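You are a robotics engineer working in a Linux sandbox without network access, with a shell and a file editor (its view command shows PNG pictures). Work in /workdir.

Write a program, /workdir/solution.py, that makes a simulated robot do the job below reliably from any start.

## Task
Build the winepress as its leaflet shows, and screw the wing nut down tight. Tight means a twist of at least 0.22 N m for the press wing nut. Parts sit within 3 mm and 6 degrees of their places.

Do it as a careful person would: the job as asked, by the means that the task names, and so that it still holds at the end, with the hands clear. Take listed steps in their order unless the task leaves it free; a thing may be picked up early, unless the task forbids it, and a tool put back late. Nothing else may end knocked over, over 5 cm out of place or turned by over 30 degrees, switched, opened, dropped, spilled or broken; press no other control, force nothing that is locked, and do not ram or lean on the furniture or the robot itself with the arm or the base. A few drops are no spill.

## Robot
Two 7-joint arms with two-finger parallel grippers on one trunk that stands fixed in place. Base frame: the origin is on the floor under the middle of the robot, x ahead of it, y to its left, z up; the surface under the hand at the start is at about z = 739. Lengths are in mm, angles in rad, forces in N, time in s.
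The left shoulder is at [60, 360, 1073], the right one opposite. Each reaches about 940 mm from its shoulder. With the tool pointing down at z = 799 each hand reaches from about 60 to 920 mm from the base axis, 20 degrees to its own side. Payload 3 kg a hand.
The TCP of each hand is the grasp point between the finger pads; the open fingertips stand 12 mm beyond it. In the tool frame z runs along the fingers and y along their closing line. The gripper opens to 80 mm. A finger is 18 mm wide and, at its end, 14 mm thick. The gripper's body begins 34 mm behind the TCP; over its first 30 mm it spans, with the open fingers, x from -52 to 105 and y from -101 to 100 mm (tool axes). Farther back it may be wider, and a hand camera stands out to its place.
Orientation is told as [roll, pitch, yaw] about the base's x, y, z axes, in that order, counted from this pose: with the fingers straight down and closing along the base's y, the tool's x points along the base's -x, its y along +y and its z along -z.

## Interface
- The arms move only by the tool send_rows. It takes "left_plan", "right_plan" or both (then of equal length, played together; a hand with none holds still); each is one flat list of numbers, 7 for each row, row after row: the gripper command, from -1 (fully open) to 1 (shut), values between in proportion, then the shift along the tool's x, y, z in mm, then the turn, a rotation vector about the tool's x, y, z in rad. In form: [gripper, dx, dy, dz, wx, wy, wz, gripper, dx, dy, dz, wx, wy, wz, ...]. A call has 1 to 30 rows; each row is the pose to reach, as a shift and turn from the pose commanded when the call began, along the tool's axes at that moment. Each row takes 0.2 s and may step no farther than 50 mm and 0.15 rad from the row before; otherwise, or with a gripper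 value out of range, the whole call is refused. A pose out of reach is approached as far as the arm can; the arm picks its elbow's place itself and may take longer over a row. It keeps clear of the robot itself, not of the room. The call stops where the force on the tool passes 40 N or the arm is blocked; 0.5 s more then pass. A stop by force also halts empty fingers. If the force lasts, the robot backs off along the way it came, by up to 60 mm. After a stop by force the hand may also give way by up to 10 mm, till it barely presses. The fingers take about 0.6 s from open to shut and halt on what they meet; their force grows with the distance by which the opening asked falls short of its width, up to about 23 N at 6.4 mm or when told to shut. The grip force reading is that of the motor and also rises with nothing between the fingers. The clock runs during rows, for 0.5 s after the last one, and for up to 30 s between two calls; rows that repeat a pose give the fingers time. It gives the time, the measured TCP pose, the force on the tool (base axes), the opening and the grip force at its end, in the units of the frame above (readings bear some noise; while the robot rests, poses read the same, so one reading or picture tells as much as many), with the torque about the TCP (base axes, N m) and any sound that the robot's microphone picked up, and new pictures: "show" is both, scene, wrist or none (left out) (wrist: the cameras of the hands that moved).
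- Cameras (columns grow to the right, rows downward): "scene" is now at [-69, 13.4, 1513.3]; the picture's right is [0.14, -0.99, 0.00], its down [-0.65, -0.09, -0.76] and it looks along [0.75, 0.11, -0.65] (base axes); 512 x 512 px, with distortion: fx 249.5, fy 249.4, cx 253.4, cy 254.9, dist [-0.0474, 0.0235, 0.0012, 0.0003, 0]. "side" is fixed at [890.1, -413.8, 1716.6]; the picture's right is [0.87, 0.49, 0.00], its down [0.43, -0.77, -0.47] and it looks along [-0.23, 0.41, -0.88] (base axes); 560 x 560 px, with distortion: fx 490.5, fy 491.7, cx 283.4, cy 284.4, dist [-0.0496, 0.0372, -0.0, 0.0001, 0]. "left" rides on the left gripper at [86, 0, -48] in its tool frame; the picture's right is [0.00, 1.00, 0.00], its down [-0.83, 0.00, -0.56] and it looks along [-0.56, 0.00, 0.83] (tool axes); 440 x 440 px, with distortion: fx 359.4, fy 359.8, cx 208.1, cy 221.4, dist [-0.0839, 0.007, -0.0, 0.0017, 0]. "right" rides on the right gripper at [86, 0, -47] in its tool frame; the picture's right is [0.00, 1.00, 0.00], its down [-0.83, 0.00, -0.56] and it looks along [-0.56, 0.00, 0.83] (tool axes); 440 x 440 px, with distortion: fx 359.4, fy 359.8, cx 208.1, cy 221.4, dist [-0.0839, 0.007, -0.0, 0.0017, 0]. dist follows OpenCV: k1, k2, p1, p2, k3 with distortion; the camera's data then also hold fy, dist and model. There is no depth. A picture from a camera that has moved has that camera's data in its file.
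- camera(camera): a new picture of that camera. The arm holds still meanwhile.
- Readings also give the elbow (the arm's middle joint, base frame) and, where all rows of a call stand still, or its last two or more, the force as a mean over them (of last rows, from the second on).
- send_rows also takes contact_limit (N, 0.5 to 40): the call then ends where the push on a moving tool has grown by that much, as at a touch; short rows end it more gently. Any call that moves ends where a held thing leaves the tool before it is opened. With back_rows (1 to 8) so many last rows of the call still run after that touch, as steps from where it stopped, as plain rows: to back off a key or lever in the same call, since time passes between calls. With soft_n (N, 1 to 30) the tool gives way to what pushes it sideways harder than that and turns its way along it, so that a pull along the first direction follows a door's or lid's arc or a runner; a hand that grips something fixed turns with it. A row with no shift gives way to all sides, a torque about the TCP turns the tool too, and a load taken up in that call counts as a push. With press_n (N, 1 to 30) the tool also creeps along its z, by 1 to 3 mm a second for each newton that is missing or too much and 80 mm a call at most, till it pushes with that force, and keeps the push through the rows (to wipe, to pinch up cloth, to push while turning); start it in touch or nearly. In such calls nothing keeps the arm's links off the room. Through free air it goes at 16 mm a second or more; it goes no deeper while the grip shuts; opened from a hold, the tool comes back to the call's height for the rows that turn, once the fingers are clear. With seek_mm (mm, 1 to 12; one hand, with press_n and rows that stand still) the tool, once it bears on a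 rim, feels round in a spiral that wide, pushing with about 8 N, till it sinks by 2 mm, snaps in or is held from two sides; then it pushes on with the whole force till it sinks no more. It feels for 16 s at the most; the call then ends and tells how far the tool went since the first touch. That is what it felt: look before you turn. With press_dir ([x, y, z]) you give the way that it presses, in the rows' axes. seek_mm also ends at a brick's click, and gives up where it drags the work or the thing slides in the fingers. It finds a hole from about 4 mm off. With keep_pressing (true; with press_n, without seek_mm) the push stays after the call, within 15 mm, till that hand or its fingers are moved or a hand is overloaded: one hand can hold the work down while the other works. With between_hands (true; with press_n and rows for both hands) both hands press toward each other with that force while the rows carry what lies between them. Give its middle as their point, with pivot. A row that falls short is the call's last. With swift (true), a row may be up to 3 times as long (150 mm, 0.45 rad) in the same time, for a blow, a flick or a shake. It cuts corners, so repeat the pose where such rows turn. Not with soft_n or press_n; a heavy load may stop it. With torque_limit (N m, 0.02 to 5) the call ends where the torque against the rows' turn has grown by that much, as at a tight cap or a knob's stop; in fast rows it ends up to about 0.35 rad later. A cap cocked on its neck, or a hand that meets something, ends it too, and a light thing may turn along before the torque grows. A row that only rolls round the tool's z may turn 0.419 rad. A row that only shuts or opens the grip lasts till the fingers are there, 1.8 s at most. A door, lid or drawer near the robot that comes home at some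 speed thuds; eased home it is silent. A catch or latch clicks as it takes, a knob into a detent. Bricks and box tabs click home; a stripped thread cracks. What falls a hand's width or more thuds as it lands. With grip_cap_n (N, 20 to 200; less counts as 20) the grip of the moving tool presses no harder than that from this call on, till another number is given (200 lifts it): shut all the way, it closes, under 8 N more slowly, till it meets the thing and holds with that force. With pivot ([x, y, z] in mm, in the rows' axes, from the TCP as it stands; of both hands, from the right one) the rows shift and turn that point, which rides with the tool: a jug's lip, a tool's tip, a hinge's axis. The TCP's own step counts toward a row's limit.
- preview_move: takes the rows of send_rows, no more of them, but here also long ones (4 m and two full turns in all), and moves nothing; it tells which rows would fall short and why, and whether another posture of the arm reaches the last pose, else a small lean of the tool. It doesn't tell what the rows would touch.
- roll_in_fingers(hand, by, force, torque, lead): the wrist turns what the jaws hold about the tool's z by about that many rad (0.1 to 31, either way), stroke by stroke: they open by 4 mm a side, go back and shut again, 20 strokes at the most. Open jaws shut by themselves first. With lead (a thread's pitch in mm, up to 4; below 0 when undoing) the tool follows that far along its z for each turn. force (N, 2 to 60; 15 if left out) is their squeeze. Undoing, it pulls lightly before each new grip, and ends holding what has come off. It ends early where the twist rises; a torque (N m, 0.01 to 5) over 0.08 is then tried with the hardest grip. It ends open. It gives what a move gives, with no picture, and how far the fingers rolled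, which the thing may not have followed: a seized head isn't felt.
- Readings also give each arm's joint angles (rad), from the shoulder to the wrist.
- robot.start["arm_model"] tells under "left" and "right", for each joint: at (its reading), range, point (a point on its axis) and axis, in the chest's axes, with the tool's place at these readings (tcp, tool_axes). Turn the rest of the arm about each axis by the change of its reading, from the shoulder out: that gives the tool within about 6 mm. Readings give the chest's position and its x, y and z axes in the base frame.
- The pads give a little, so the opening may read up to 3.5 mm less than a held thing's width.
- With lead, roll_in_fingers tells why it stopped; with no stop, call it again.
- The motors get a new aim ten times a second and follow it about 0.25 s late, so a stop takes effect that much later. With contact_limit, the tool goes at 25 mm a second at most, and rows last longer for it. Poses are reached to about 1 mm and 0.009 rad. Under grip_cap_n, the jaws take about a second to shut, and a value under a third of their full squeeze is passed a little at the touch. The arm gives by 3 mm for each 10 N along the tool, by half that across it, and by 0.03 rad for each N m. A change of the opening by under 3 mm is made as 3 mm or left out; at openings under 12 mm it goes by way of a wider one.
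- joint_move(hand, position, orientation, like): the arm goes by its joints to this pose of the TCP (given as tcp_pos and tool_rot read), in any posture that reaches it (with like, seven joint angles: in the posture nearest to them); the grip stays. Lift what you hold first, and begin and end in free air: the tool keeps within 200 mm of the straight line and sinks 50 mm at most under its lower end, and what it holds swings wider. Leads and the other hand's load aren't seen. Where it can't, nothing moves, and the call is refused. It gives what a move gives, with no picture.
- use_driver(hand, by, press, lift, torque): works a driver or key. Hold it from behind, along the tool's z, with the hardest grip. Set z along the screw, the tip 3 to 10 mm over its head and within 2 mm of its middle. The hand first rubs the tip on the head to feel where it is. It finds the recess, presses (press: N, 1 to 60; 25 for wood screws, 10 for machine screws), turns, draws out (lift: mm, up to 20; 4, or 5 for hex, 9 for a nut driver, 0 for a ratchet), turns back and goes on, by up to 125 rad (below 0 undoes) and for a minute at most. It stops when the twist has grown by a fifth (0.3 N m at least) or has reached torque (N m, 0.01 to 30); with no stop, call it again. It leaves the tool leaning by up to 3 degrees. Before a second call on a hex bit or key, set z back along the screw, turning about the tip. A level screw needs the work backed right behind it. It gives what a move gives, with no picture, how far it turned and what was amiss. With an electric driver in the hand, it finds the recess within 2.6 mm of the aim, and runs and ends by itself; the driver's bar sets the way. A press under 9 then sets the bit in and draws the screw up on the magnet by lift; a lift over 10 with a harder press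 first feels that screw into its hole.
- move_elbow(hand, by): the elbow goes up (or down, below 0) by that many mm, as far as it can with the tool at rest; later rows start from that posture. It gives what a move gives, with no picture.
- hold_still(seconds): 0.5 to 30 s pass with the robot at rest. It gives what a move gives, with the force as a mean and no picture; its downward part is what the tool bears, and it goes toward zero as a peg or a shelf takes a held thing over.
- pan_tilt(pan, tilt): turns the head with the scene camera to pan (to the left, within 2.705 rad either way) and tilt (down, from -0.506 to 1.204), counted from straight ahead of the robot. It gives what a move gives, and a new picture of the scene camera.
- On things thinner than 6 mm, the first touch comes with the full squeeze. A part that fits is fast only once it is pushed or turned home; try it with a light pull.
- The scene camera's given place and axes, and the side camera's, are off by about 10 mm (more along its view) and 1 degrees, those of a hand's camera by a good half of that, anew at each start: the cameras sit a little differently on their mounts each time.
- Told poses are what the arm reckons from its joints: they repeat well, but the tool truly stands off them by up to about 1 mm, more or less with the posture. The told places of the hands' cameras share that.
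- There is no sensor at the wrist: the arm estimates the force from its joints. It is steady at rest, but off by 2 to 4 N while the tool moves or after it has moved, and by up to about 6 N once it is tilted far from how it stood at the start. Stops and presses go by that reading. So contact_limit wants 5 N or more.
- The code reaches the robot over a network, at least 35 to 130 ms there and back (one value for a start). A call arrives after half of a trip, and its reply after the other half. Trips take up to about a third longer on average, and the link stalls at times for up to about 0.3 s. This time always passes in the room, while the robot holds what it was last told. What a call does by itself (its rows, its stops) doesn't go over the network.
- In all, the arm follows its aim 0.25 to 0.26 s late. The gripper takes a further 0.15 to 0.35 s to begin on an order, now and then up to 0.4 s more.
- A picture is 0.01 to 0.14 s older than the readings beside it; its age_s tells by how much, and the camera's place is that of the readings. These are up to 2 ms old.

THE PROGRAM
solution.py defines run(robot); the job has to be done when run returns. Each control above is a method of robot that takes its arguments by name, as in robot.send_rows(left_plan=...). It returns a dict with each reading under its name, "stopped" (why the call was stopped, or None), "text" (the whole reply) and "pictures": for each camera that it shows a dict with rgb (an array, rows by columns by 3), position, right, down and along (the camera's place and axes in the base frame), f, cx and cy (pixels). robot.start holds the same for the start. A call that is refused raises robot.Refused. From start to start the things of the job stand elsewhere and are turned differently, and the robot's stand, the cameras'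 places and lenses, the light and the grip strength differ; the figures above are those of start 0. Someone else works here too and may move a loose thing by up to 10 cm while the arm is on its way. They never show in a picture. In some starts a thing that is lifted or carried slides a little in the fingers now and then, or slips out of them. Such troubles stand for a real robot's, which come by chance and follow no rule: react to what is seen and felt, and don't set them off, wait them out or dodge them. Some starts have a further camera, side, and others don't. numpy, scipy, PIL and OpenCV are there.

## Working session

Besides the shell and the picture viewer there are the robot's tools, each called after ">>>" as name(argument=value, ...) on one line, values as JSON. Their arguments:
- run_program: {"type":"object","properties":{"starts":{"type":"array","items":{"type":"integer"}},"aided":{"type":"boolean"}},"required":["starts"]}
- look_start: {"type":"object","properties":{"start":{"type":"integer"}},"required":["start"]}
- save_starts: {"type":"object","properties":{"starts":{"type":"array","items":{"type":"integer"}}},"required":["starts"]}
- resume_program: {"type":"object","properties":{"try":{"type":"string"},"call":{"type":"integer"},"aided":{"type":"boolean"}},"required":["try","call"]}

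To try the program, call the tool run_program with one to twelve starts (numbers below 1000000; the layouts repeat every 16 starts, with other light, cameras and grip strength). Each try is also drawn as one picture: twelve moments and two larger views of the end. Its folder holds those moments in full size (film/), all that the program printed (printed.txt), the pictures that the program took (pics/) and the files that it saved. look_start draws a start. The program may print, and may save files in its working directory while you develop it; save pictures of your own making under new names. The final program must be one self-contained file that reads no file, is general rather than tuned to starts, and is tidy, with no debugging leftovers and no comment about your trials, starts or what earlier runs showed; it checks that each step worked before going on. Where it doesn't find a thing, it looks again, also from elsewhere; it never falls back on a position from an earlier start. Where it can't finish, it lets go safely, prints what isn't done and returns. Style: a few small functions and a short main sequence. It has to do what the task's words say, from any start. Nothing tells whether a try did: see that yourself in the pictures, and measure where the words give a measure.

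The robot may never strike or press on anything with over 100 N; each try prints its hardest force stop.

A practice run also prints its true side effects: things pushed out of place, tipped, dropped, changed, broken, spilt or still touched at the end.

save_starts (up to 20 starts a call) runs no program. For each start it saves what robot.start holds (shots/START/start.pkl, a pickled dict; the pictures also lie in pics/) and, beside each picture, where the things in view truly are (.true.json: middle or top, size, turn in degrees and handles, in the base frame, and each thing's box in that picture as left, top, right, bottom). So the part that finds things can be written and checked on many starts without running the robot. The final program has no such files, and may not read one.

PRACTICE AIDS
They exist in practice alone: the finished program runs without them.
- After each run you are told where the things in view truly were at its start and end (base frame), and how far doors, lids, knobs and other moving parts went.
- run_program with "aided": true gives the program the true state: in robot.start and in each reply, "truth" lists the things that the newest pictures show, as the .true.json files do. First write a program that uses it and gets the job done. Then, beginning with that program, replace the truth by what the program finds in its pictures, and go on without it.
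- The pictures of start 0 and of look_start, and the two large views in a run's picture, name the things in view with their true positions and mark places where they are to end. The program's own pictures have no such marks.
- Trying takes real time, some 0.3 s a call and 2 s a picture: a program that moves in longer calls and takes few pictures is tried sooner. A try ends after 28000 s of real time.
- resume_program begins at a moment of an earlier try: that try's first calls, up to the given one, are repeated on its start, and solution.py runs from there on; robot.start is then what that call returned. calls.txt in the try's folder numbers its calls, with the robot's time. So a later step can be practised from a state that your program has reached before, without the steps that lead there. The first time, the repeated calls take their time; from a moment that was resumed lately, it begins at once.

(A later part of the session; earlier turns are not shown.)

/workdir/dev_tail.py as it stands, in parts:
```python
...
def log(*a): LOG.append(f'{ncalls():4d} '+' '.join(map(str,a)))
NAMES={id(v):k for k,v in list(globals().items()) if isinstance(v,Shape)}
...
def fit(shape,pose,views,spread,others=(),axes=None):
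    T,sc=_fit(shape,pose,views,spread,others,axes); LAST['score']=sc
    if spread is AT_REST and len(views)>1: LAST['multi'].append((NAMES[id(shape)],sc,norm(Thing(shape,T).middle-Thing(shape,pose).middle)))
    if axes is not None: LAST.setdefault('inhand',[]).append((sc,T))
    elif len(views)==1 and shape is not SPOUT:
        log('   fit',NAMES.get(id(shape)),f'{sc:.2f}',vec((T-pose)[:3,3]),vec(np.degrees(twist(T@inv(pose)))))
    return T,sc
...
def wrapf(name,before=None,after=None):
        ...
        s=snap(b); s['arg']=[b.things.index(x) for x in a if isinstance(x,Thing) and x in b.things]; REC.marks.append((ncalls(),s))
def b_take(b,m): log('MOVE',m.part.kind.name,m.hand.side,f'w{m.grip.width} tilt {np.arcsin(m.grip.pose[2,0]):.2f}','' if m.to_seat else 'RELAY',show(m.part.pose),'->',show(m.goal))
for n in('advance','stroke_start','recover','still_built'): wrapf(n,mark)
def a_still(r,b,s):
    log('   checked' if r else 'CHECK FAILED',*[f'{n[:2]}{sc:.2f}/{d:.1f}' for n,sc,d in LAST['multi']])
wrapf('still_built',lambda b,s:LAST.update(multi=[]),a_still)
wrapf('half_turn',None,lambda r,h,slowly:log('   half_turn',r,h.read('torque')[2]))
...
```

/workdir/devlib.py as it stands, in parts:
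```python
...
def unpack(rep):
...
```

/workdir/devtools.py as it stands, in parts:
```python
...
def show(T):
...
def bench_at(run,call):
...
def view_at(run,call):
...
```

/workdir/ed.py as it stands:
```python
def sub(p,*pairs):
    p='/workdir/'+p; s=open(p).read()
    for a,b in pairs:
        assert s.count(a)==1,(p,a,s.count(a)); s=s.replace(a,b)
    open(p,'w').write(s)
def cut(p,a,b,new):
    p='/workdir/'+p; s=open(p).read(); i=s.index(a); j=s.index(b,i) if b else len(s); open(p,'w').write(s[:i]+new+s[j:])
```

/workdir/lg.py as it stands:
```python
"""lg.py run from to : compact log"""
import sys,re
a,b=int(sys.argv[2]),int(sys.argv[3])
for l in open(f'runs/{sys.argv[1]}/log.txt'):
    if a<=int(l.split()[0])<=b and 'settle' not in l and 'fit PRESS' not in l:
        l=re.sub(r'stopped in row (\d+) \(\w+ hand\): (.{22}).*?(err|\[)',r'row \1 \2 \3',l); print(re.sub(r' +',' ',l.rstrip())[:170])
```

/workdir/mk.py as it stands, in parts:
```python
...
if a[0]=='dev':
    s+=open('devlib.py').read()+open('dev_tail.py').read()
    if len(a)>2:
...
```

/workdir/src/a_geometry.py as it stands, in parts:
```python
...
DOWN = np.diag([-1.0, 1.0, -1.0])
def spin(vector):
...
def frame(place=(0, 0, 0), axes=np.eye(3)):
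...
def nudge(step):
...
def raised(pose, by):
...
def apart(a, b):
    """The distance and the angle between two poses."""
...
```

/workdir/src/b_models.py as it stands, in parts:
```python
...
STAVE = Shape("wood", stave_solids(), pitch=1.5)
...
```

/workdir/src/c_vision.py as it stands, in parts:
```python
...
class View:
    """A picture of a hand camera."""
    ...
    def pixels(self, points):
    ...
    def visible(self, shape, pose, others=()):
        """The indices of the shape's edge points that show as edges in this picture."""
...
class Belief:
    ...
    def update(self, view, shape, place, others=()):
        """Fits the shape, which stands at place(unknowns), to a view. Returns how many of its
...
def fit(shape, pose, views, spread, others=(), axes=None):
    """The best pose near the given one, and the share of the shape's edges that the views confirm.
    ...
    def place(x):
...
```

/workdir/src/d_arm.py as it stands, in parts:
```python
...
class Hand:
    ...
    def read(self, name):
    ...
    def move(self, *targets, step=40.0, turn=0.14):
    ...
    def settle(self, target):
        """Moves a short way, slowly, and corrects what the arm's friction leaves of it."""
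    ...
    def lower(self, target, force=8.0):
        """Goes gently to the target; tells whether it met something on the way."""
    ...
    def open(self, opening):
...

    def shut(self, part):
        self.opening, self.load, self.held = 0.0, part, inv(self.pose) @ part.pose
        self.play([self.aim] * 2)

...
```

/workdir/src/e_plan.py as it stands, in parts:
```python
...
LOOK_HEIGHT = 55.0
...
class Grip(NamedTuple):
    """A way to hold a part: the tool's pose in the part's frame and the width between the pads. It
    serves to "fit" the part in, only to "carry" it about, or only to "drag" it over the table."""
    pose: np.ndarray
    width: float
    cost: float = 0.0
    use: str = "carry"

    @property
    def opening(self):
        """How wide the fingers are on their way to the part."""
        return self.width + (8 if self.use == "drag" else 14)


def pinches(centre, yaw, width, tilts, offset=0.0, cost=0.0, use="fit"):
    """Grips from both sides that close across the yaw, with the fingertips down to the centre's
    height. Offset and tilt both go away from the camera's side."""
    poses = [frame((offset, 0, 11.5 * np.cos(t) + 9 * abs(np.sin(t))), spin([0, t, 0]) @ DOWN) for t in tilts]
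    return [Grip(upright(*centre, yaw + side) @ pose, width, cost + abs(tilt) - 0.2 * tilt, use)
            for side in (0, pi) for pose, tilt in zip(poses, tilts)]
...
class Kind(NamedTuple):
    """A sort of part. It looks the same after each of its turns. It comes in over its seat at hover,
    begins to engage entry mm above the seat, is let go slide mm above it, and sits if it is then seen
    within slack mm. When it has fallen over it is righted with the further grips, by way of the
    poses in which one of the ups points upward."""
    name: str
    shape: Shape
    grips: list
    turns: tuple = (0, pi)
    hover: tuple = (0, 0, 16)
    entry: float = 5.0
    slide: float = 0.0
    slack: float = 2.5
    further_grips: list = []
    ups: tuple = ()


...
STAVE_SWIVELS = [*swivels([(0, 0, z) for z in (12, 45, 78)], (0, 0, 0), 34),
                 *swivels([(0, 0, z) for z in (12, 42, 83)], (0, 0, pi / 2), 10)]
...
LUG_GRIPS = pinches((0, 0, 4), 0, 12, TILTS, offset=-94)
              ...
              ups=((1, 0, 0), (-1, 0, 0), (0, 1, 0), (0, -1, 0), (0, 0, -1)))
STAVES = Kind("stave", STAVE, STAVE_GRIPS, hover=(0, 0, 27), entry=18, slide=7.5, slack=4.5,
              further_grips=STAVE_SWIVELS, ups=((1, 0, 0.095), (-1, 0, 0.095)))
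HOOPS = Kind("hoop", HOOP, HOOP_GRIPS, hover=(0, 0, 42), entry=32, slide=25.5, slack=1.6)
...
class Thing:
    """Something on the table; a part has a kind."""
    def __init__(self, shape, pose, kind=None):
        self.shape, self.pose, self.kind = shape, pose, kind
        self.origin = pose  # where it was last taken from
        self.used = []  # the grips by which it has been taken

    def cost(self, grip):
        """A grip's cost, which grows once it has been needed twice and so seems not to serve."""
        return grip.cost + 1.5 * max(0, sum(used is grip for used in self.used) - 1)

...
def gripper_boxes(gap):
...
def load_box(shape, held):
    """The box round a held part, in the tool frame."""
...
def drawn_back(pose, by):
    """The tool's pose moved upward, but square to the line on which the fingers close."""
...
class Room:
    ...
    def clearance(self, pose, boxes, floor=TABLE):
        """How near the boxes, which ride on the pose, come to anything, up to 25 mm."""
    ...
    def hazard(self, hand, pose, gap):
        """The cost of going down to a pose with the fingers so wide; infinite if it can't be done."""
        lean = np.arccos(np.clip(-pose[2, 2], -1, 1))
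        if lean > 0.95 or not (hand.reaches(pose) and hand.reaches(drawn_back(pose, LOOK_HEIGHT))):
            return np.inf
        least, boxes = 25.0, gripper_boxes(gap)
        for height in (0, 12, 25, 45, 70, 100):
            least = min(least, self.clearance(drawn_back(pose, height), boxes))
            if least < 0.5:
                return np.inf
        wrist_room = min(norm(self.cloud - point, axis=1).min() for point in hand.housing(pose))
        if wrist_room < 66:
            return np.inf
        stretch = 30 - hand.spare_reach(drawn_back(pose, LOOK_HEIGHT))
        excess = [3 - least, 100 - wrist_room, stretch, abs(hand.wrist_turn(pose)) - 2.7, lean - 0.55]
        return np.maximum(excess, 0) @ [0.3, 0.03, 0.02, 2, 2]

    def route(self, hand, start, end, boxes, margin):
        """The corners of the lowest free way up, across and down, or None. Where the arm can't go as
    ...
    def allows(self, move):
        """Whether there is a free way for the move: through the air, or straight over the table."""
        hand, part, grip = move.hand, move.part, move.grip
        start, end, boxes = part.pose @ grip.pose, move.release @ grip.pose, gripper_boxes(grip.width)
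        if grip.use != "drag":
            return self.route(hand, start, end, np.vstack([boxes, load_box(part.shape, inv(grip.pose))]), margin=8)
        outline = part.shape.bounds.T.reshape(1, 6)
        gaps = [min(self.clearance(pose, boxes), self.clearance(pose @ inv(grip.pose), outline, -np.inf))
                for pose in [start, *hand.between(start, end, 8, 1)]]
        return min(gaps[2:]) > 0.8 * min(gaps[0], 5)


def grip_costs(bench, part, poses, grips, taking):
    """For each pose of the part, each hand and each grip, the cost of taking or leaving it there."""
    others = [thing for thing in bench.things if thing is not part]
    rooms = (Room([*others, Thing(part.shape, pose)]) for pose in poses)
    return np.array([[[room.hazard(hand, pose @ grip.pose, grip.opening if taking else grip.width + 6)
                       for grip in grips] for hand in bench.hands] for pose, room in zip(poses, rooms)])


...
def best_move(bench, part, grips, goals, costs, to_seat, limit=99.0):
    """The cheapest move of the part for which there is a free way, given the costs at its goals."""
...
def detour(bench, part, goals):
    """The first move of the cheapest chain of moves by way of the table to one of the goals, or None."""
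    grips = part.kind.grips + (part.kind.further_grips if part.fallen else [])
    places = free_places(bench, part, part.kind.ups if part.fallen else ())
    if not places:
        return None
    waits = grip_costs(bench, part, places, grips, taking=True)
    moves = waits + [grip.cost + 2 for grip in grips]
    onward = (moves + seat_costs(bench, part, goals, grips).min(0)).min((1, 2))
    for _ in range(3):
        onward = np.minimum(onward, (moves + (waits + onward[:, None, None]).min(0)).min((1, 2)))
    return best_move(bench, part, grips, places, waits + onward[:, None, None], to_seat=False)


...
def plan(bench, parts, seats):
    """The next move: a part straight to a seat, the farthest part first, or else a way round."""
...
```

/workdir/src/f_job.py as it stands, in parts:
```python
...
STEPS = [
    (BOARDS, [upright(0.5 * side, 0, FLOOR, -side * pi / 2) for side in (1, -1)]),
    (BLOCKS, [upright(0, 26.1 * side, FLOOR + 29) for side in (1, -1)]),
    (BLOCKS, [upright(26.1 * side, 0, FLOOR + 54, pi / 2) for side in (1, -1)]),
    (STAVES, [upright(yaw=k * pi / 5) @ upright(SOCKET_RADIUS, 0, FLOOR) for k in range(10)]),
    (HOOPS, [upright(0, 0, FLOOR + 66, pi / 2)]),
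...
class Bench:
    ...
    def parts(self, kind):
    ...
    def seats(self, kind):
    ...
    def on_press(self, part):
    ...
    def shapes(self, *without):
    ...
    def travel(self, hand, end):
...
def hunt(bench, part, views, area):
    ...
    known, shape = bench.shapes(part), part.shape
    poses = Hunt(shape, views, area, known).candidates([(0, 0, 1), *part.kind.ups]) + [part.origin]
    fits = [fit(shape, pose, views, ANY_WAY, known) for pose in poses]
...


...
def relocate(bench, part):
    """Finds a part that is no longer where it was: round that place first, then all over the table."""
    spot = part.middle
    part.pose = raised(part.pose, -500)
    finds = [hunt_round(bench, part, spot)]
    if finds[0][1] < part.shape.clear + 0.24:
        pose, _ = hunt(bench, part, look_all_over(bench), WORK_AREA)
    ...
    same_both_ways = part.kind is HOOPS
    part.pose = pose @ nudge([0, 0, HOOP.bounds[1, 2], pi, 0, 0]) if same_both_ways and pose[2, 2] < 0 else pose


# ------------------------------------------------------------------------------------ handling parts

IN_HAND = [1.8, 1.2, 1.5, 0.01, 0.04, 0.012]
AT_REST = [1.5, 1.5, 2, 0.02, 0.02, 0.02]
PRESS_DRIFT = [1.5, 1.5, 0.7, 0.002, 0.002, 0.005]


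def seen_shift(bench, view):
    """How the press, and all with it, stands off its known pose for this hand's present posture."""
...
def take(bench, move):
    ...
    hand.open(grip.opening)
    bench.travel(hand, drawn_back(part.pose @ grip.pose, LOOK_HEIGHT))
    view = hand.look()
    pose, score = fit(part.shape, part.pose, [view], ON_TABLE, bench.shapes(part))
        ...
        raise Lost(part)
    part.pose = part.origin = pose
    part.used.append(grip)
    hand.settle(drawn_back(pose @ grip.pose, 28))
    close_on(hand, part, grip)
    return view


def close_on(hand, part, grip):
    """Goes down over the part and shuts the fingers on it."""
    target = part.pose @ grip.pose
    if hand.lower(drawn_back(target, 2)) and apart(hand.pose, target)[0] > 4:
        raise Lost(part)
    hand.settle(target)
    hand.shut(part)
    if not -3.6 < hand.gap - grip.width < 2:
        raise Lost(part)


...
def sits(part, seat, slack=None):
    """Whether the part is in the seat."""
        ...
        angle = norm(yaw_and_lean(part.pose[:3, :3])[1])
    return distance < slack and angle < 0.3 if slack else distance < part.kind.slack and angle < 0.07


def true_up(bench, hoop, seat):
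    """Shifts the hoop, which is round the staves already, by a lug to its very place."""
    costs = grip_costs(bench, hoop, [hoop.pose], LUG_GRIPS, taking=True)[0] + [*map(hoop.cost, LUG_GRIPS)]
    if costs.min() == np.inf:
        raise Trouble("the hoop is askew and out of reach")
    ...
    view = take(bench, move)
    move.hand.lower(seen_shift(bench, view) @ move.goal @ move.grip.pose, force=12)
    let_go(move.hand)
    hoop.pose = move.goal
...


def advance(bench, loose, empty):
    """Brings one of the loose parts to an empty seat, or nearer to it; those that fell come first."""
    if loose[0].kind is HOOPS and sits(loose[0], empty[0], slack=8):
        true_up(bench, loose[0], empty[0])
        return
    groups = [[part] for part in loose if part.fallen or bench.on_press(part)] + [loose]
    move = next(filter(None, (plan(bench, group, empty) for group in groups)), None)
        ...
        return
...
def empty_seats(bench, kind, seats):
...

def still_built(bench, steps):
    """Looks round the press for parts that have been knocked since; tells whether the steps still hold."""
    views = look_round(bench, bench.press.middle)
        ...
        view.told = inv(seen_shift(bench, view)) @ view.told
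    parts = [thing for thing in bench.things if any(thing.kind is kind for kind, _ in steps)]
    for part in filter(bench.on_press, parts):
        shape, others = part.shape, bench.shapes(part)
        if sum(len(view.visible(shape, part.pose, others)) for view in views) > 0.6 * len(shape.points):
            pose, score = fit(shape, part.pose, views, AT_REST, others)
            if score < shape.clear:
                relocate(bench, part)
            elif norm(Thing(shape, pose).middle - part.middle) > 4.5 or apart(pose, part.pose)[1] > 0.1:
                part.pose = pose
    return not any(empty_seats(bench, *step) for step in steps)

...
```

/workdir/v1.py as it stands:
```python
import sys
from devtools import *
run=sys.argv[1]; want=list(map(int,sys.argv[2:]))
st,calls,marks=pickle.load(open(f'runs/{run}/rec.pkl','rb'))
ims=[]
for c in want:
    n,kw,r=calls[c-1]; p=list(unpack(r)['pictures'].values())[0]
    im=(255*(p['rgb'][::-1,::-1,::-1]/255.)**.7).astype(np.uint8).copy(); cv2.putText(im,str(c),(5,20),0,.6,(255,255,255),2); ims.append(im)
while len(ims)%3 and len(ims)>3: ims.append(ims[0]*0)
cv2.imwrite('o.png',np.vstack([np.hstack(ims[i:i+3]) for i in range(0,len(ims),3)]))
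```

```bash
cd /workdir && sed -n '737,760p' runs/029_start55/calls.txt | grep camera | tr '\n' ';'; grep -c . runs/029_start55/log.txt; python v1.py 029_start55 $(sed -n '1029,1049p' runs/029_start55/calls.txt | grep camera | cut -d' ' -f1)
```

```text
737 1256.1 s camera;743 1294.5 s camera;748 1303.0 s camera;753 1308.6 s camera;758 1315.2 s camera;190
```

View /workdir/o.png

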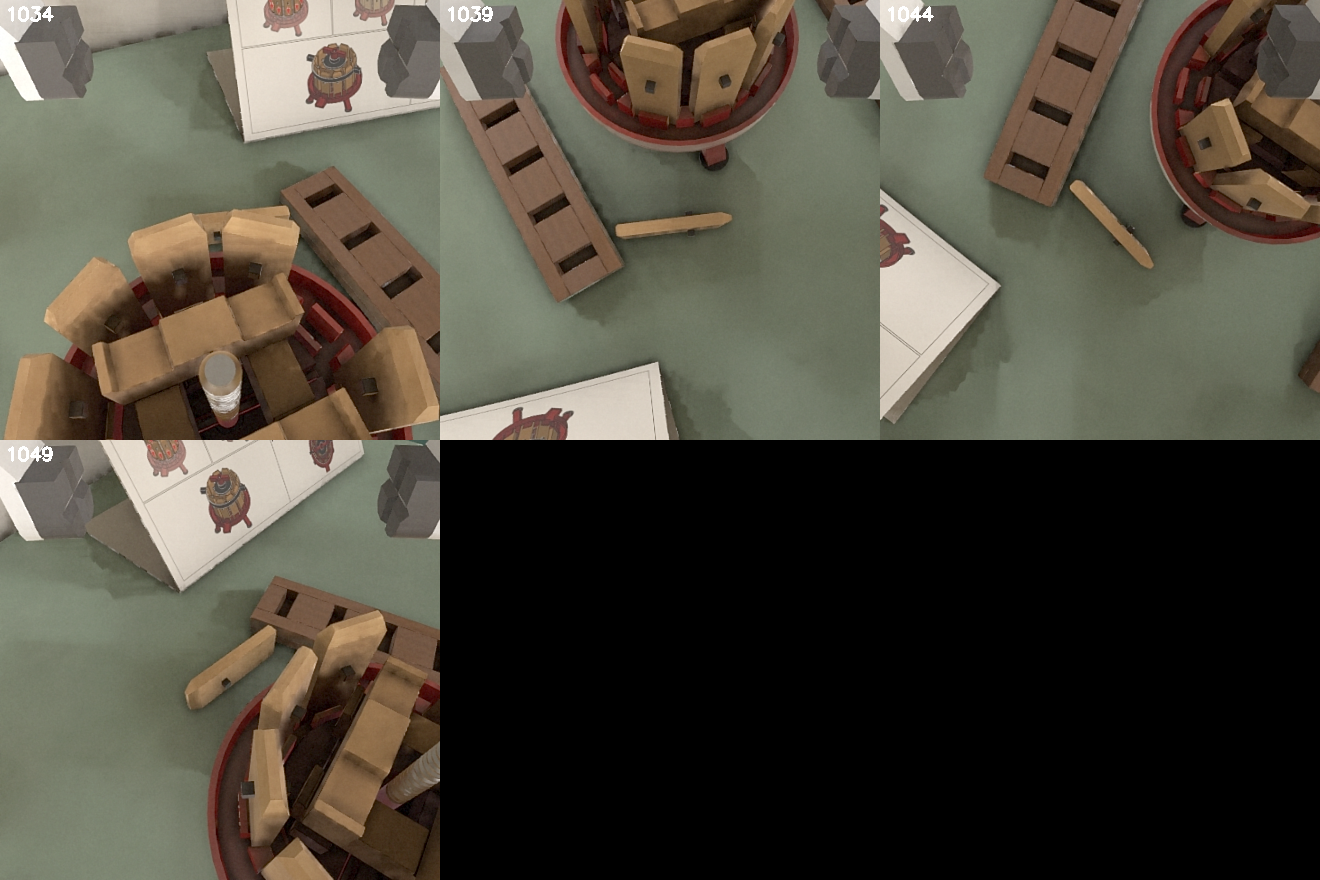

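```bash
cd /workdir && python lg.py 029_start34 1005 1060; python - <<'E'
import pickle,numpy as np
st,calls,marks=pickle.load(open('/workdir/runs/029_start34/rec.pkl','rb'))
prev=None
for i in range(1015,1030):
    n,kw,r=calls[i]; T={k:(t['name'][-5:],t['centre'],t['yaw'],t['tilt']) for k,t in enumerate(r.get('truth') or [])}
    ch=[T[k] for k in T if prev and prev.get(k)!=T[k]]; prev=T
    print(i+1,n,len(kw.get('left_plan',[]))//7,r['left_force'],r['left_tcp_pos'],r['left_tool_rot'],r['left_finger_gap'],ch[:4])
E
```

```text
1008 play left dict_keys(['contact_limit']) row 5 the force on the tool err (0.2 -0.3 1.1) F (2.2 0.1 -0.8) z 926.0
1008 set_in 0.1
1013 fit NUT 0.85 (-0.5 -0.8 0.9) (0.3 0.3 -0.3)
1013 stands [-0.5 -0.8 172.3 y60 l0.3,0.3]
1018 fit NUT 0.86 (-0.0 -0.1 0.1) (-0.2 -0.1 -0.1)
1018 stands [-0.5 -0.9 172.4 y60 l0.1,0.3]
1027 half_turn False 0.16
1032 fit NUT 0.81 (0.8 0.5 -0.4) (-0.3 -0.1 -0.2)
1032 stands [1.2 0.2 171.3 y-164 l-0.1,0.0]
1042 half_turn False 0.02
1047 fit NUT 0.84 (0.4 1.0 -0.2) (-0.1 0.5 -0.1)
1047 stands [1.1 0.2 170.5 y-164 l-0.2,-0.0]
1057 half_turn False 0.13
1016 send_rows 2 [0.7, 1.0, 0.3] [719.6, 99.8, 982.0] [0.004, 0.003, 1.045] 37.0 []
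1017 hold_still 0 [0.7, 1.0, 0.3] [719.6, 99.8, 981.9] [0.004, 0.003, 1.045] 37.0 []Traceback (most recent call last):
  File "<stdin>", line 7, in <module>
KeyError: 'left_force'
```

```bash
cd /workdir && python - <<'E'
import pickle,numpy as np
st,calls,marks=pickle.load(open('/workdir/runs/029_start34/rec.pkl','rb'))
prev=None
for i in range(1015,1030):
    n,kw,r=calls[i]; T={k:(t['name'][-5:],t['centre'],t['yaw'],t['tilt']) for k,t in enumerate(r.get('truth') or [])}
    ch=[T[k] for k in T if prev and prev.get(k)!=T[k]]; prev=T
    if 'left_force' in r: print(i+1,n,len(kw.get('left_plan',[]))//7,r['left_force'],r['left_tcp_pos'],r['left_tool_rot'],r['left_finger_gap'],ch[:4])
# all tilts >=2 of staves in the press, over all aided runs
import glob
for f in sorted(glob.glob('/workdir/runs/02[89]*/rec.pkl')):
    st,calls,marks=pickle.load(open(f,'rb')); seen={}
    for i,(n,kw,r) in enumerate(calls):
        if isinstance(r,dict):
            for t in r.get('truth') or []:
                if 'stave' in t['name'] and abs(t['centre'][2]-844)<2 and t['tilt']>=2: seen.setdefault(round(np.degrees(np.arctan2(t['centre'][1]-100,t['centre'][0]-720))/36),[]).append((i+1,t['tilt']))
    if seen: print(f.split('/')[-2],len(calls),{k:(v[0],v[-1]) for k,v in seen.items()})
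E
python v1.py 029_start34 1013 1032 1219
```

```text
1016 send_rows 2 [0.7, 1.0, 0.3] [719.6, 99.8, 982.0] [0.004, 0.003, 1.045] 37.0 []
1017 hold_still 0 [0.7, 1.0, 0.3] [719.6, 99.8, 981.9] [0.004, 0.003, 1.045] 37.0 []
1019 send_rows 2 [0.8, 0.9, 0.3] [719.6, 99.8, 981.9] [0.004, 0.003, 1.045] 44.0 []
1020 send_rows 2 [0.5, -0.3, 0.0] [719.4, 99.6, 956.8] [0.004, 0.003, 1.045] 44.0 []
1021 send_rows 9 [1.5, 0.7, 1.0] [719.6, 99.7, 929.1] [0.004, 0.003, 1.045] 44.0 []
1022 send_rows 2 [1.7, 1.1, 0.6] [719.4, 99.8, 927.0] [0.004, 0.003, 1.045] 44.0 []
1023 send_rows 2 [1.1, 1.2, -0.2] [719.3, 99.7, 927.2] [-0.004, -0.001, 1.046] 44.0 []
1024 send_rows 2 [1.3, 0.9, -0.3] [719.3, 99.8, 927.2] [-0.004, -0.002, 1.036] 44.0 []
1025 send_rows 2 [1.5, 0.5, -0.3] [719.2, 99.5, 927.4] [0.002, 0.002, 1.044] 44.0 []
1026 send_rows 2 [2.2, -1.6, -0.4] [719.7, 99.3, 927.3] [0.0, 0.002, 1.044] 29.7 [('stave', [741.0, 37.0, 844.0], -72.0, 4)]
1027 send_rows 30 [3.0, 0.8, 0.4] [720.0, 99.5, 926.7] [-0.002, 0.002, -2.862] 29.7 [('stave', [741.0, 37.0, 844.0], -72.0, 3)]
1028 send_rows 2 [0.0, 0.8, -1.2] [719.5, 99.7, 926.2] [-0.002, 0.002, -2.862] 36.7 []
1029 send_rows 4 [1.3, -0.2, -2.3] [719.1, 99.8, 946.1] [-0.002, 0.002, -2.862] 36.7 []
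1030 send_rows 3 [0.6, 1.1, -1.2] [719.1, 99.3, 981.0] [-0.002, 0.002, -2.862] 36.7 []
028_start35 1137 {-1: ((802, 3), (821, 3)), 0: ((802, 3), (821, 3)), 3: ((802, 2), (821, 2)), -4: ((802, 2), (821, 3))}
029_start34 1238 {-2: ((804, 4), (1238, 3))}
029_start45 1108 {-3: ((764, 2), (786, 2))}
029_start53 1177 {-1: ((835, 3), (852, 3)), 0: ((835, 2), (852, 2)), 5: ((835, 4), (852, 4)), -2: ((835, 2), (852, 2)), -4: ((852, 2), (852, 2)), 2: ((852, 2), (852, 2))}
029_start57 1207 {-4: ((848, 2), (870, 2)), 2: ((848, 2), (870, 2))}Traceback (most recent call last):
  File "/workdir/v1.py", line 7, in <module>
    n,kw,r=calls[c-1]; p=list(unpack(r)['pictures'].values())[0]
                         ~~~~~~~~~~~~~~~~~~~~~~~~~~~~~~~~~~~~^^^
IndexError: list index out of range
```

```bash
cd /workdir && python lg.py 029_start34 764 830; python - <<'E'
import pickle,numpy as np
st,calls,marks=pickle.load(open('/workdir/runs/029_start34/rec.pkl','rb'))
prev=None
for i in range(780,1238):
    n,kw,r=calls[i]; T=[(t['name'][-5:],t['centre'],t['yaw'],t['tilt']) for k,t in enumerate(r.get('truth') or []) if 'hoop' in t['name'] or abs(t['centre'][0]-741)<3 and abs(t['centre'][1]-35)<5]
    if T!=prev and T: print(i+1,T); prev=T
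E
python - <<'E'
import sys; sys.path.insert(0,'/workdir')
from devtools import *
ims=[]
for c in [int(l.split()[0]) for l in open('/workdir/runs/029_start34/calls.txt') if 'camera' in l and int(l.split()[0])>1212]:
    b,v=view_at('029_start34',c); p=(v.pixels(np.array([[735,45,860.]]))[0]*4).astype(int)
    im=cv2.resize((255*(v.rgb[:,:,::-1]/255.)**.6).astype(np.uint8),None,fx=4,fy=4,interpolation=cv2.INTER_CUBIC); p=np.clip(p,330,1760-330)
    ims.append(im[p[1]-330:p[1]+330,p[0]-330:p[0]+330][::-1,::-1])
cv2.imwrite('/workdir/o.png',np.vstack([np.hstack(ims[:2]),np.hstack(ims[2:4])]))
E
```

```text
 764 checked ST0.82/0.3 ST0.88/1.0 ST0.87/0.4 ST0.81/0.8 ST0.88/0.5 ST0.89/1.1 ST0.82/1.7 ST0.82/1.3 ST0.84/1.5 ST0.82/0.8 BL0.82/0.6 BL0.82/0.5 BL0.84/0.7 BL0.78/0.3
 764 MOVE hoop left w29 tilt 0.20 [642.3 454.9 739.0 y175 l-0.0,-0.0] -> [719.5 100.1 861.0 y90 l0.0,0.0]
 768 UNWIND left (-1.09 -0.66 0.74 2.57 0.47 1.13 -0.68) (-0.34 -0.49 0.05 2.59 0.03 1.04 -0.31) None
 774 fit HOOP 0.75 (-1.5 -0.4 -0.1) (0.0 -0.0 -0.4)
 785 gap 28.9 force 31.0
 794 held 0.70 (-0.8 0.0 2.0) (-0.2 -0.9 0.1)
 797 held 0.71 (0.4 -0.1 -0.1) (-0.0 -0.1 -0.1)
 803 set_in -0.1
 808 fit HOOP 0.71 (-0.3 0.4 -1.0) (-0.9 -0.4 0.2)
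 808 stands [-0.3 0.4 121.0 y90 l-0.9,-0.4] ([719.0, 101.0, 869.0], -90.0, 0)
 808 MOVE plate left w34 tilt 0.20 [871.5 392.5 739.0 y125 l-0.0,0.0] -> [719.5 100.1 879.0 y120 l0.0,0.0]
 814 fit PLATE 0.79 (0.4 -0.5 -0.1) (-0.0 0.0 0.6)
 826 gap 31.3 force 31.0
781 [('stave', [741.0, 34.0, 844.0], -72.0, 0), (' hoop', [641.0, 454.0, 747.0], -5.0, 0)]
785 [('stave', [741.0, 34.0, 844.0], -72.0, 0), (' hoop', [640.0, 454.0, 747.0], -5.0, 0)]
786 [('stave', [741.0, 34.0, 844.0], -72.0, 0), (' hoop', [640.0, 453.0, 766.0], -5.0, 0)]
787 [('stave', [741.0, 34.0, 844.0], -72.0, 0), (' hoop', [640.0, 454.0, 958.0], -5.0, 0)]
788 [('stave', [741.0, 34.0, 844.0], -72.0, 0), (' hoop', [720.0, 101.0, 959.0], -90.0, 0)]
789 [('stave', [741.0, 34.0, 844.0], -72.0, 0), (' hoop', [720.0, 101.0, 935.0], -90.0, 0)]
792 [('stave', [741.0, 34.0, 844.0], -72.0, 0), (' hoop', [720.0, 101.0, 910.0], -90.0, 0)]
795 [('stave', [741.0, 34.0, 844.0], -72.0, 0), (' hoop', [719.0, 101.0, 912.0], -90.0, 1)]
797 [('stave', [741.0, 34.0, 844.0], -72.0, 0), (' hoop', [720.0, 101.0, 912.0], -90.0, 1)]
798 [('stave', [741.0, 34.0, 844.0], -72.0, 0), (' hoop', [719.0, 101.0, 905.0], -90.0, 1)]
799 [('stave', [741.0, 34.0, 844.0], -72.0, 0), (' hoop', [719.0, 100.0, 905.0], -90.0, 1)]
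800 [('stave', [741.0, 34.0, 844.0], -72.0, 0), (' hoop', [719.0, 101.0, 905.0], -90.0, 1)]
801 [('stave', [741.0, 34.0, 844.0], -72.0, 0), (' hoop', [718.0, 100.0, 906.0], -90.0, 1)]
802 [('stave', [741.0, 34.0, 844.0], -72.0, 0), (' hoop', [718.0, 100.0, 905.0], -90.0, 1)]
803 [('stave', [741.0, 34.0, 844.0], -72.0, 0), (' hoop', [718.0, 101.0, 896.0], -90.0, 1)]
804 [('stave', [740.0, 37.0, 844.0], -72.0, 4), (' hoop', [719.0, 101.0, 869.0], -90.0, 0)]
1026 [('stave', [741.0, 37.0, 844.0], -72.0, 4), (' hoop', [719.0, 101.0, 869.0], -90.0, 0)]
1027 [('stave', [741.0, 37.0, 844.0], -72.0, 3), (' hoop', [719.0, 101.0, 869.0], -90.0, 0)]
1041 [('stave', [741.0, 36.0, 844.0], -72.0, 3), (' hoop', [719.0, 101.0, 869.0], -90.0, 0)]
1057 [('stave', [741.0, 37.0, 844.0], -72.0, 3), (' hoop', [719.0, 101.0, 869.0], -90.0, 0)]
```

View /workdir/o.png

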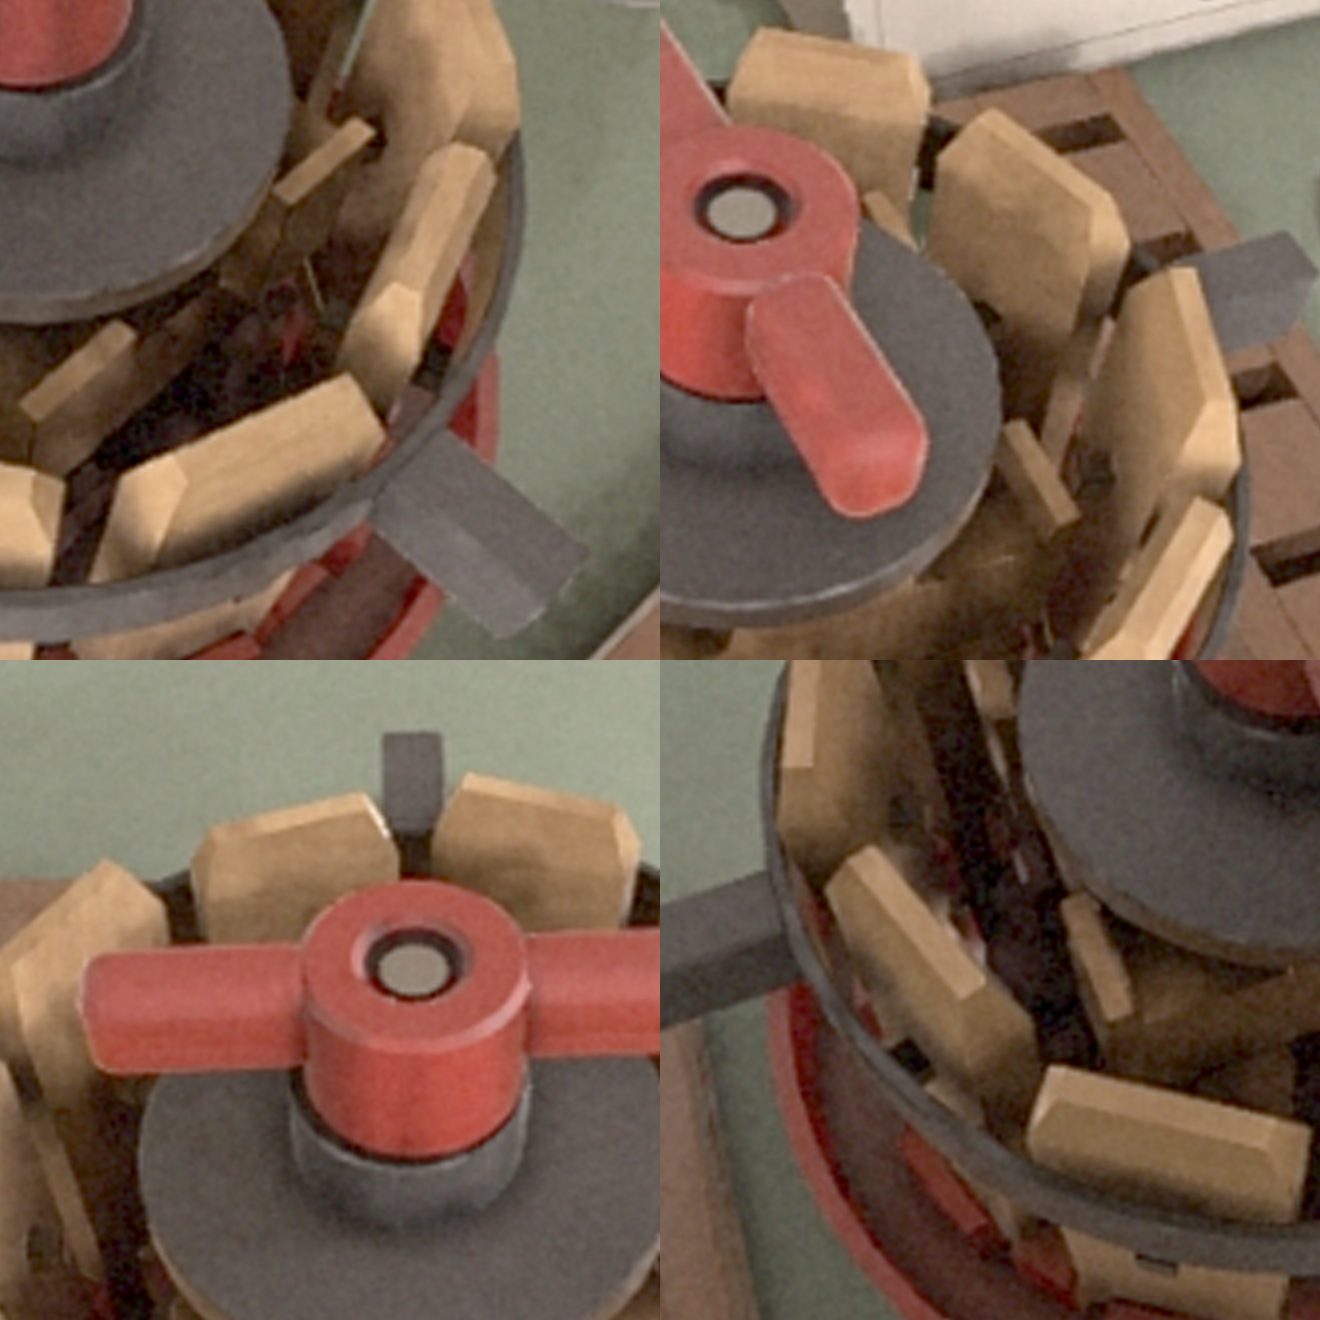

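```bash
cd /workdir
cat > t13.py <<'E'
"""offline test of the look round the press"""
import sys,re
from devtools import *
def checks(pats):
    for f in sorted(glob.glob('runs/02[89]*/rec.pkl')+glob.glob('runs/0[3-9]*/rec.pkl')):
        run=f.split('/')[1]
        if pats and not any(p in run for p in pats): continue
        st,calls,marks=pickle.load(open(f,'rb'))
        L=open(f'runs/{run}/log.txt').read().split('\n')
        ends=[int(l.split()[0]) for l in L if 'half_turn True' in l]
        cs=[[n for n,m in marks if n<int(l.split()[0])][-1] for l in L if re.search('checked|CHECK',l) and 'HO' in l]
        cs=sorted(set(cs+[n for n,m in marks if ends and n>ends[0]][:1]))
        for n in cs:
            b=bench_at(run,n); views=[]
            for i in [i for i in range(n,len(calls)) if calls[i][0]=='camera'][:4]:
                h=[h for h in b.hands if h.side==calls[i][1]['camera']][0]; h.reading.update(calls[i-1][2]); p=unpack(calls[i][2])['pictures'][h.side]
                v=View(p,h); v.rgb=p['rgb']; views.append(v); tr=calls[i][2].get('truth')
            for view in views: view.told = inv(seen_shift(b, view)) @ view.told
            yield run,n,b,views,tr
if __name__=='__main__':
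  TIGHT_=[0.7,0.7,1.2,0.007,0.007,0.01]
  for run,n,b,views,tr in checks(sys.argv[1:]):
    out=[]
    for part in b.parts(STAVES):
        seat=min(b.seats(STAVES),key=lambda s:norm((s-part.pose)[:2,3])); others=b.shapes(part)
        s0=fit(STAVE,seat,views,TIGHT_,others)
        tipped=seat@frame((-5,0,0),spin([0,-0.06,0]))@frame((5,0,0))
        s1=fit(STAVE,tipped,views,TIGHT_,others)
        t=min([t for t in tr if 'stave' in t['name']],key=lambda t:norm(np.array(t['centre'])-part.middle))
        out.append(f"{s0[1]*100:.0f}/{s1[1]*100:.0f}"+(f"T{t['tilt']}" if t['tilt'] else ''))
    print(run[2:],n,*out,flush=True)
E
(python t13.py 029_start34 029_start44 029_start56 029_start51 029_start53 > /tmp/a.txt & python t13.py 029_start45 029_start57 028_start35 028_start42 028_start43 > /tmp/b.txt; wait); cat /tmp/a.txt /tmp/b.txt
```

```text
9_start34 842 80/43 85/51 84/60 82/54 84/53 85/56 39/83T4 83/55 83/69 79/54
9_start34 1214 81/51 79/43 74/38 73/57 83/52 84/55 49/85T3 82/50 83/61 78/43
9_start44 800 66/46 48/39 69/31 68/49 67/38 70/45 62/41 66/47 71/44 72/49
9_start44 1084 72/52 55/37 72/36 66/49 66/32 68/41 66/33 67/45 72/34 69/44
9_start51 914 70/39 66/43 67/39 62/50 66/48 67/45 70/44 64/38 72/44 68/47
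9_start51 1168 72/49 64/48 68/41 62/45T1 65/46 63/47T1 71/41 56/41T1 71/40 64/41
9_start51 1188 66/45 59/47 64/45 57/38T1 59/38 65/46T1 68/42 62/38T1 73/47 60/45
9_start53 895 74/47 83/50 76/44 79/41 69/51 83/49 68/45 78/46 75/51 76/36
9_start53 1153 76/49 79/44 72/48 81/41 72/40 79/47 70/40 79/51 75/48 75/37
9_start56 969 83/47T1 80/43 85/33 87/49 83/50 82/42 85/43T1 86/45 81/39T1 78/43
9_start56 1378 82/47 74/40 84/46 88/46T1 77/44 78/38 84/44 88/48 77/42T1 81/49T1
8_start35 865 80/49 88/43 86/47 80/44 78/37T1 85/56T1 82/47 80/51 82/45 86/50
8_start35 1113 79/50 82/44 79/49 81/46 75/46 77/49 83/54 81/47 81/41 84/50
8_start42 909 73/44 82/48 78/48 78/39 76/53 77/47 79/55 70/42 70/49 74/45
8_start42 1175 67/43 80/54 71/41 75/51 73/53 73/48 80/52 76/41 69/42 76/41
8_start43 832 88/55 86/53 91/44 88/62 85/51 89/56 86/51 84/52 86/42 81/52
8_start43 1092 85/54 82/47 87/47 88/56 75/49 80/47 85/53 84/50 87/48 85/60
9_start45 830 74/48 77/48 80/52 70/43 71/41 73/45 70/41 71/38 80/48 78/35
9_start45 1084 69/35 79/50 73/43 72/40 76/43 73/40 67/39 71/31 76/46 72/43
9_start57 912 84/45 85/53 91/46 88/49 85/49 91/65 84/52 84/51 87/50 80/42
9_start57 1183 85/51 84/54 86/44 85/51 78/45 88/48 83/50 83/46 86/50 78/50
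```

```bash
cd /workdir && python - <<'E'
from ed import sub
sub('src/d_arm.py',('''    def shut(self, part):
        self.opening, self.load, self.held = 0.0, part, inv(self.pose) @ part.pose
''','''    def shut(self, part, opening=0.0):
        self.opening, self.load, self.held = opening, part, inv(self.pose) @ part.pose
'''))
sub('src/e_plan.py',
('''    serves to "fit" the part in, only to "carry" it about, or only to "drag" it over the table."""
''','''    serves to "fit" the part in, only to "carry" it about, or only to "drag" it over the table.
    Where the fingers come askew, they turn the part on the table as they close."""
'''),
('''    use: str = "carry"

    @property
    def opening(self):
        """How wide the fingers are on their way to the part."""
        return self.width + (8 if self.use == "drag" else 14)
''','''    use: str = "carry"
    skew: float = 0.0

    @property
    def opening(self):
        """How wide the fingers are on their way to the part."""
        return (self.width + 18 * abs(np.sin(self.skew))) / np.cos(self.skew) + (8 if self.use == "drag" else 14)

    def on(self, pose):
        """The tool's pose when it takes the part from this pose."""
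        tool = pose @ self.pose
        return frame(tool[:3, 3], spin([0, 0, self.skew]) @ tool[:3, :3]) if self.skew else tool
'''),
('''    within slack mm. When''','''    within slack mm and lean rad. When'''),
('''    slack: float = 2.5
''','''    slack: float = 2.5
    lean: float = 0.07
'''),
('''slide=7.5, slack=4.5,
              further_grips=STAVE_SWIVELS, ups=((1, 0, 0.095), (-1, 0, 0.095)))''','''slide=7.5, slack=4.5, lean=0.045,
              further_grips=STAVE_SWIVELS, ups=((1, 0, 0.095), (-1, 0, 0.095), (0, 1, 0), (0, -1, 0)))'''),
('''        self.origin = pose  # where it was last taken from
''','''        self.trail = []  # the poses in which it has been seen
'''),
("sum(used is grip for used in self.used)","sum(used.pose is grip.pose for used in self.used)"),
("""        if lean > 0.95 or not (hand""","""        if lean > 0.95 or gap > 80 or not (hand"""),
('''        start, end, boxes = part.pose @ grip.pose, move.release @ grip.pose, gripper_boxes(grip.width)
        if grip.use != "drag":
            return self.route(hand, start, end, np.vstack([boxes, load_box(part.shape, inv(grip.pose))]), margin=8)
        outline = part.shape.bounds.T.reshape(1, 6)
''','''        start, end, boxes = grip.on(part.pose), move.release @ grip.pose, gripper_boxes(grip.width)
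        outline = part.shape.bounds.T.reshape(1, 6)
        if grip.skew and not self.clearance(start @ inv(grip.pose), outline, -np.inf):
            return False
        if grip.use != "drag":
            return self.route(hand, start, end, np.vstack([boxes, load_box(part.shape, inv(grip.pose))]), margin=8)
'''),
("room.hazard(hand, pose @ grip.pose, grip.opening if taking","room.hazard(hand, grip.on(pose), grip.opening if taking"),
('''    return best_move(bench, part, grips, places, waits + onward[:, None, None], to_seat=False)
''','''    skews = (0, 0.4, -0.4, 0.7, -0.7, 1, -1) if part.fallen else (0,)
    moves = (best_move(bench, part, [grip._replace(skew=skew) for grip in grips], places,
                       waits + onward[:, None, None], to_seat=False) for skew in skews)
    return next(filter(None, moves), None)
'''),
)
sub('src/f_job.py',
("*part.kind.ups]) + [part.origin]","*part.kind.ups]) + part.trail[-3:]"),
("""    spot = part.middle
    part.pose = raised(part.pose, -500)
""","""    spot = part.middle
    part.trail.append(part.pose)
    part.pose = raised(part.pose, -500)
"""),
("""    bench.travel(hand, drawn_back(part.pose @ grip.pose, LOOK_HEIGHT))
    view""","""    bench.travel(hand, drawn_back(grip.on(part.pose), LOOK_HEIGHT))
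    view"""),
("""    part.pose = part.origin = pose
    part.used.append(grip)
    hand.settle(drawn_back(pose @ grip.pose, 28))
""","""    part.pose = pose
    part.trail.append(pose)
    part.used.append(grip)
    hand.settle(drawn_back(grip.on(pose), 28))
"""),
('''    """Goes down over the part and shuts the fingers on it."""
    target = part.pose @ grip.pose
''','''    """Goes down over the part and shuts the fingers on it; for dragging, only lightly."""
    target = grip.on(part.pose)
'''),
("""    hand.settle(target)
    hand.shut(part)
""","""    hand.settle(target)
    part.pose = target @ inv(grip.pose)
    hand.shut(part, grip.width - 2.5 if grip.use == "drag" else 0.0)
"""),
("distance < part.kind.slack and angle < 0.07","distance < part.kind.slack and angle < part.kind.lean"),
('''def true_up(bench, hoop, seat):
    """Shifts the hoop, which is round the staves already, by a lug to its very place."""
    costs = grip_costs(bench, hoop, [hoop.pose], LUG_GRIPS, taking=True)[0] + [*map(hoop.cost, LUG_GRIPS)]
''','''def true_up(bench, hoop, seat, spot):
    """Lifts the hoop, which is round the staves already, a little by the lug nearer to the spot, and
    sets it down in its very place."""
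    costs = grip_costs(bench, hoop, [hoop.pose], LUG_GRIPS, taking=True)[0]
    costs += [hoop.cost(grip) + 0.03 * norm(grip.on(hoop.pose)[:3, 3] - spot) for grip in LUG_GRIPS]
'''),
('''    move.hand.lower(seen_shift(bench, view) @ move.goal @ move.grip.pose, force=12)
''','''    target = seen_shift(bench, view) @ move.goal @ move.grip.pose
    move.hand.lower(raised(target, 5), force=12)
    move.hand.lower(target, force=12)
'''),
('''    if loose[0].kind is HOOPS and sits(loose[0], empty[0], slack=8):
        true_up(bench, loose[0], empty[0])
        return
''','''    if ease_hoop(bench, loose[0], empty):
        return
'''),
('''def advance(bench, loose, empty):
''','''def ease_hoop(bench, part, seats):
    """Trues up the hoop if it is this part and nearly in place, or if it holds this stave tipped inward
    by its stud; tells whether that was the case."""
    near = [seat for seat in seats if sits(part, seat, slack=8)]
    for hoop, seat in zip(bench.parts(HOOPS), bench.seats(HOOPS)):
        if near and (part is hoop or part.kind is STAVES) and sits(hoop, seat, slack=8):
            true_up(bench, hoop, seat, part.middle)
            part.pose = hoop.pose if part is hoop else near[0]
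            return True
    return False


def advance(bench, loose, empty):
'''),
('''def still_built(bench, steps):
''','''def check_on(bench, part, views):
    """Sees whether a part on the press has been knocked, unless it is hidden."""
    shape, others = part.shape, bench.shapes(part)
    if sum(len(view.visible(shape, part.pose, others)) for view in views) < 0.6 * len(shape.points):
        return
    guesses = [(part.pose, UNMOVED), (part.pose, AT_REST)]
    if part.kind is STAVES:
        guesses += [(seat @ TIPPED, UNMOVED) for seat in bench.seats(STAVES) if sits(part, seat)]
    fits = [fit(shape, pose, views, spread, others) for pose, spread in guesses]
    pose, score = max(fits, key=lambda entry: entry[1])
    if score < shape.clear - 0.06:
        relocate(bench, part)
    elif score > fits[0][1] + 0.15:
        part.pose = pose


def still_built(bench, steps):
'''),
('''    parts = [thing for thing in bench.things if any(thing.kind is kind for kind, _ in steps)]
    for part in filter(bench.on_press, parts):
        shape, others = part.shape, bench.shapes(part)
        if sum(len(view.visible(shape, part.pose, others)) for view in views) > 0.6 * len(shape.points):
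            pose, score = fit(shape, part.pose, views, AT_REST, others)
            if score < shape.clear:
                relocate(bench, part)
            elif norm(Thing(shape, pose).middle - part.middle) > 4.5 or apart(pose, part.pose)[1] > 0.1:
                part.pose = pose
''','''    for part in bench.things:
        if any(part.kind is kind for kind, _ in steps) and bench.on_press(part):
            check_on(bench, part, views)
'''),
('''AT_REST = [''','''UNMOVED = [0.7, 0.7, 1.2, 0.007, 0.007, 0.01]
AT_REST = ['''),
('''PRESS_DRIFT = [1.5, 1.5, 0.7, 0.002, 0.002, 0.005]
''','''PRESS_DRIFT = [1.5, 1.5, 0.7, 0.002, 0.002, 0.005]
TIPPED = nudge([0, 0, 0.3, 0, -0.062, 0])  # a stave that leans inward as far as its socket lets it
'''),
)
s=open('dev_tail.py').read()
s=s.replace("""    if spread is AT_REST and len(views)>1: LAST['multi'].append((NAMES[id(shape)],sc,norm(Thing(shape,T).middle-Thing(shape,pose).middle)))""","""    if spread in (AT_REST,UNMOVED) and len(views)>1: LAST['multi'].append((NAMES[id(shape)],sc,norm(Thing(shape,T).middle-Thing(shape,pose).middle)))""")
s=s.replace("""*[f'{n[:2]}{sc:.2f}/{d:.1f}' for n,sc,d in LAST['multi']])""","""*LAST['parts'])
wrapf('check_on',lambda b,p,v:LAST.update(multi=[],pose=p.pose),lambda r,b,p,v:LAST['parts'].append(p.kind.name[:2]+'/'.join(f'{100*sc:.0f}' for n,sc,d in LAST['multi'])+('' if p.pose is LAST['pose'] else '!')))
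wrapf('true_up',lambda *a:log('TRUE_UP'))""").replace("LAST.update(multi=[]),a_still","LAST.update(multi=[],parts=[]),a_still")
s=s.replace("""tilt {np.arcsin(m.grip.pose[2,0]):.2f}',""","""tilt {np.arcsin(m.grip.pose[2,0]):.2f}'+(f' SKEW {m.grip.skew}' if m.grip.skew else ''),""")
open('dev_tail.py','w').write(s)
E
grep -h "stands" runs/02[89]*/log.txt | python -c "
import sys,re,numpy as np
L=[]
for l in sys.stdin:
    m=re.search(r'\[(\S+) (\S+) (\S+) y(\S+) l(\S+),(\S+)\]',l); x,y,z,yw,a,b=map(float,m.groups())
    if 65<np.hypot(x,y)<73 and 50<z<62:
        e=(yw-np.degrees(np.arctan2(y,x))+90)%180-90; e=(yw+18)%36-18; L.append(np.linalg.norm([a,b,e]))
print(len(L),np.percentile(L,[50,90,99,100]))"
cat > t14.py <<'E'
from devtools import *
import sys
for run,call in [('029_start55',1028),('029_start55',391)]:
    b=bench_at(run,call); part=[p for p in b.parts(STAVES) if p.fallen][0]
    empty=empty_seats(b,*STEPS[3]); t=time.time(); m=plan(b,[part],empty)
    print(show(part.pose),round(time.time()-t))
    if m: print(m.hand.side,m.grip.width,m.grip.skew,m.grip.opening,m.to_seat,show(m.grip.on(part.pose)@frame(axes=DOWN)),'->',show(m.goal),m.next_grip is not None)
E
python t14.py
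```

```text
178 [0.28284271 0.50990195 1.04342336 1.13578167]
[846.8 -8.7 756.9 yaw 164.4 lean -88.1,24.6] 112
[848.0 -6.7 754.3 yaw -14.6 lean -86.1,23.4] 120
```

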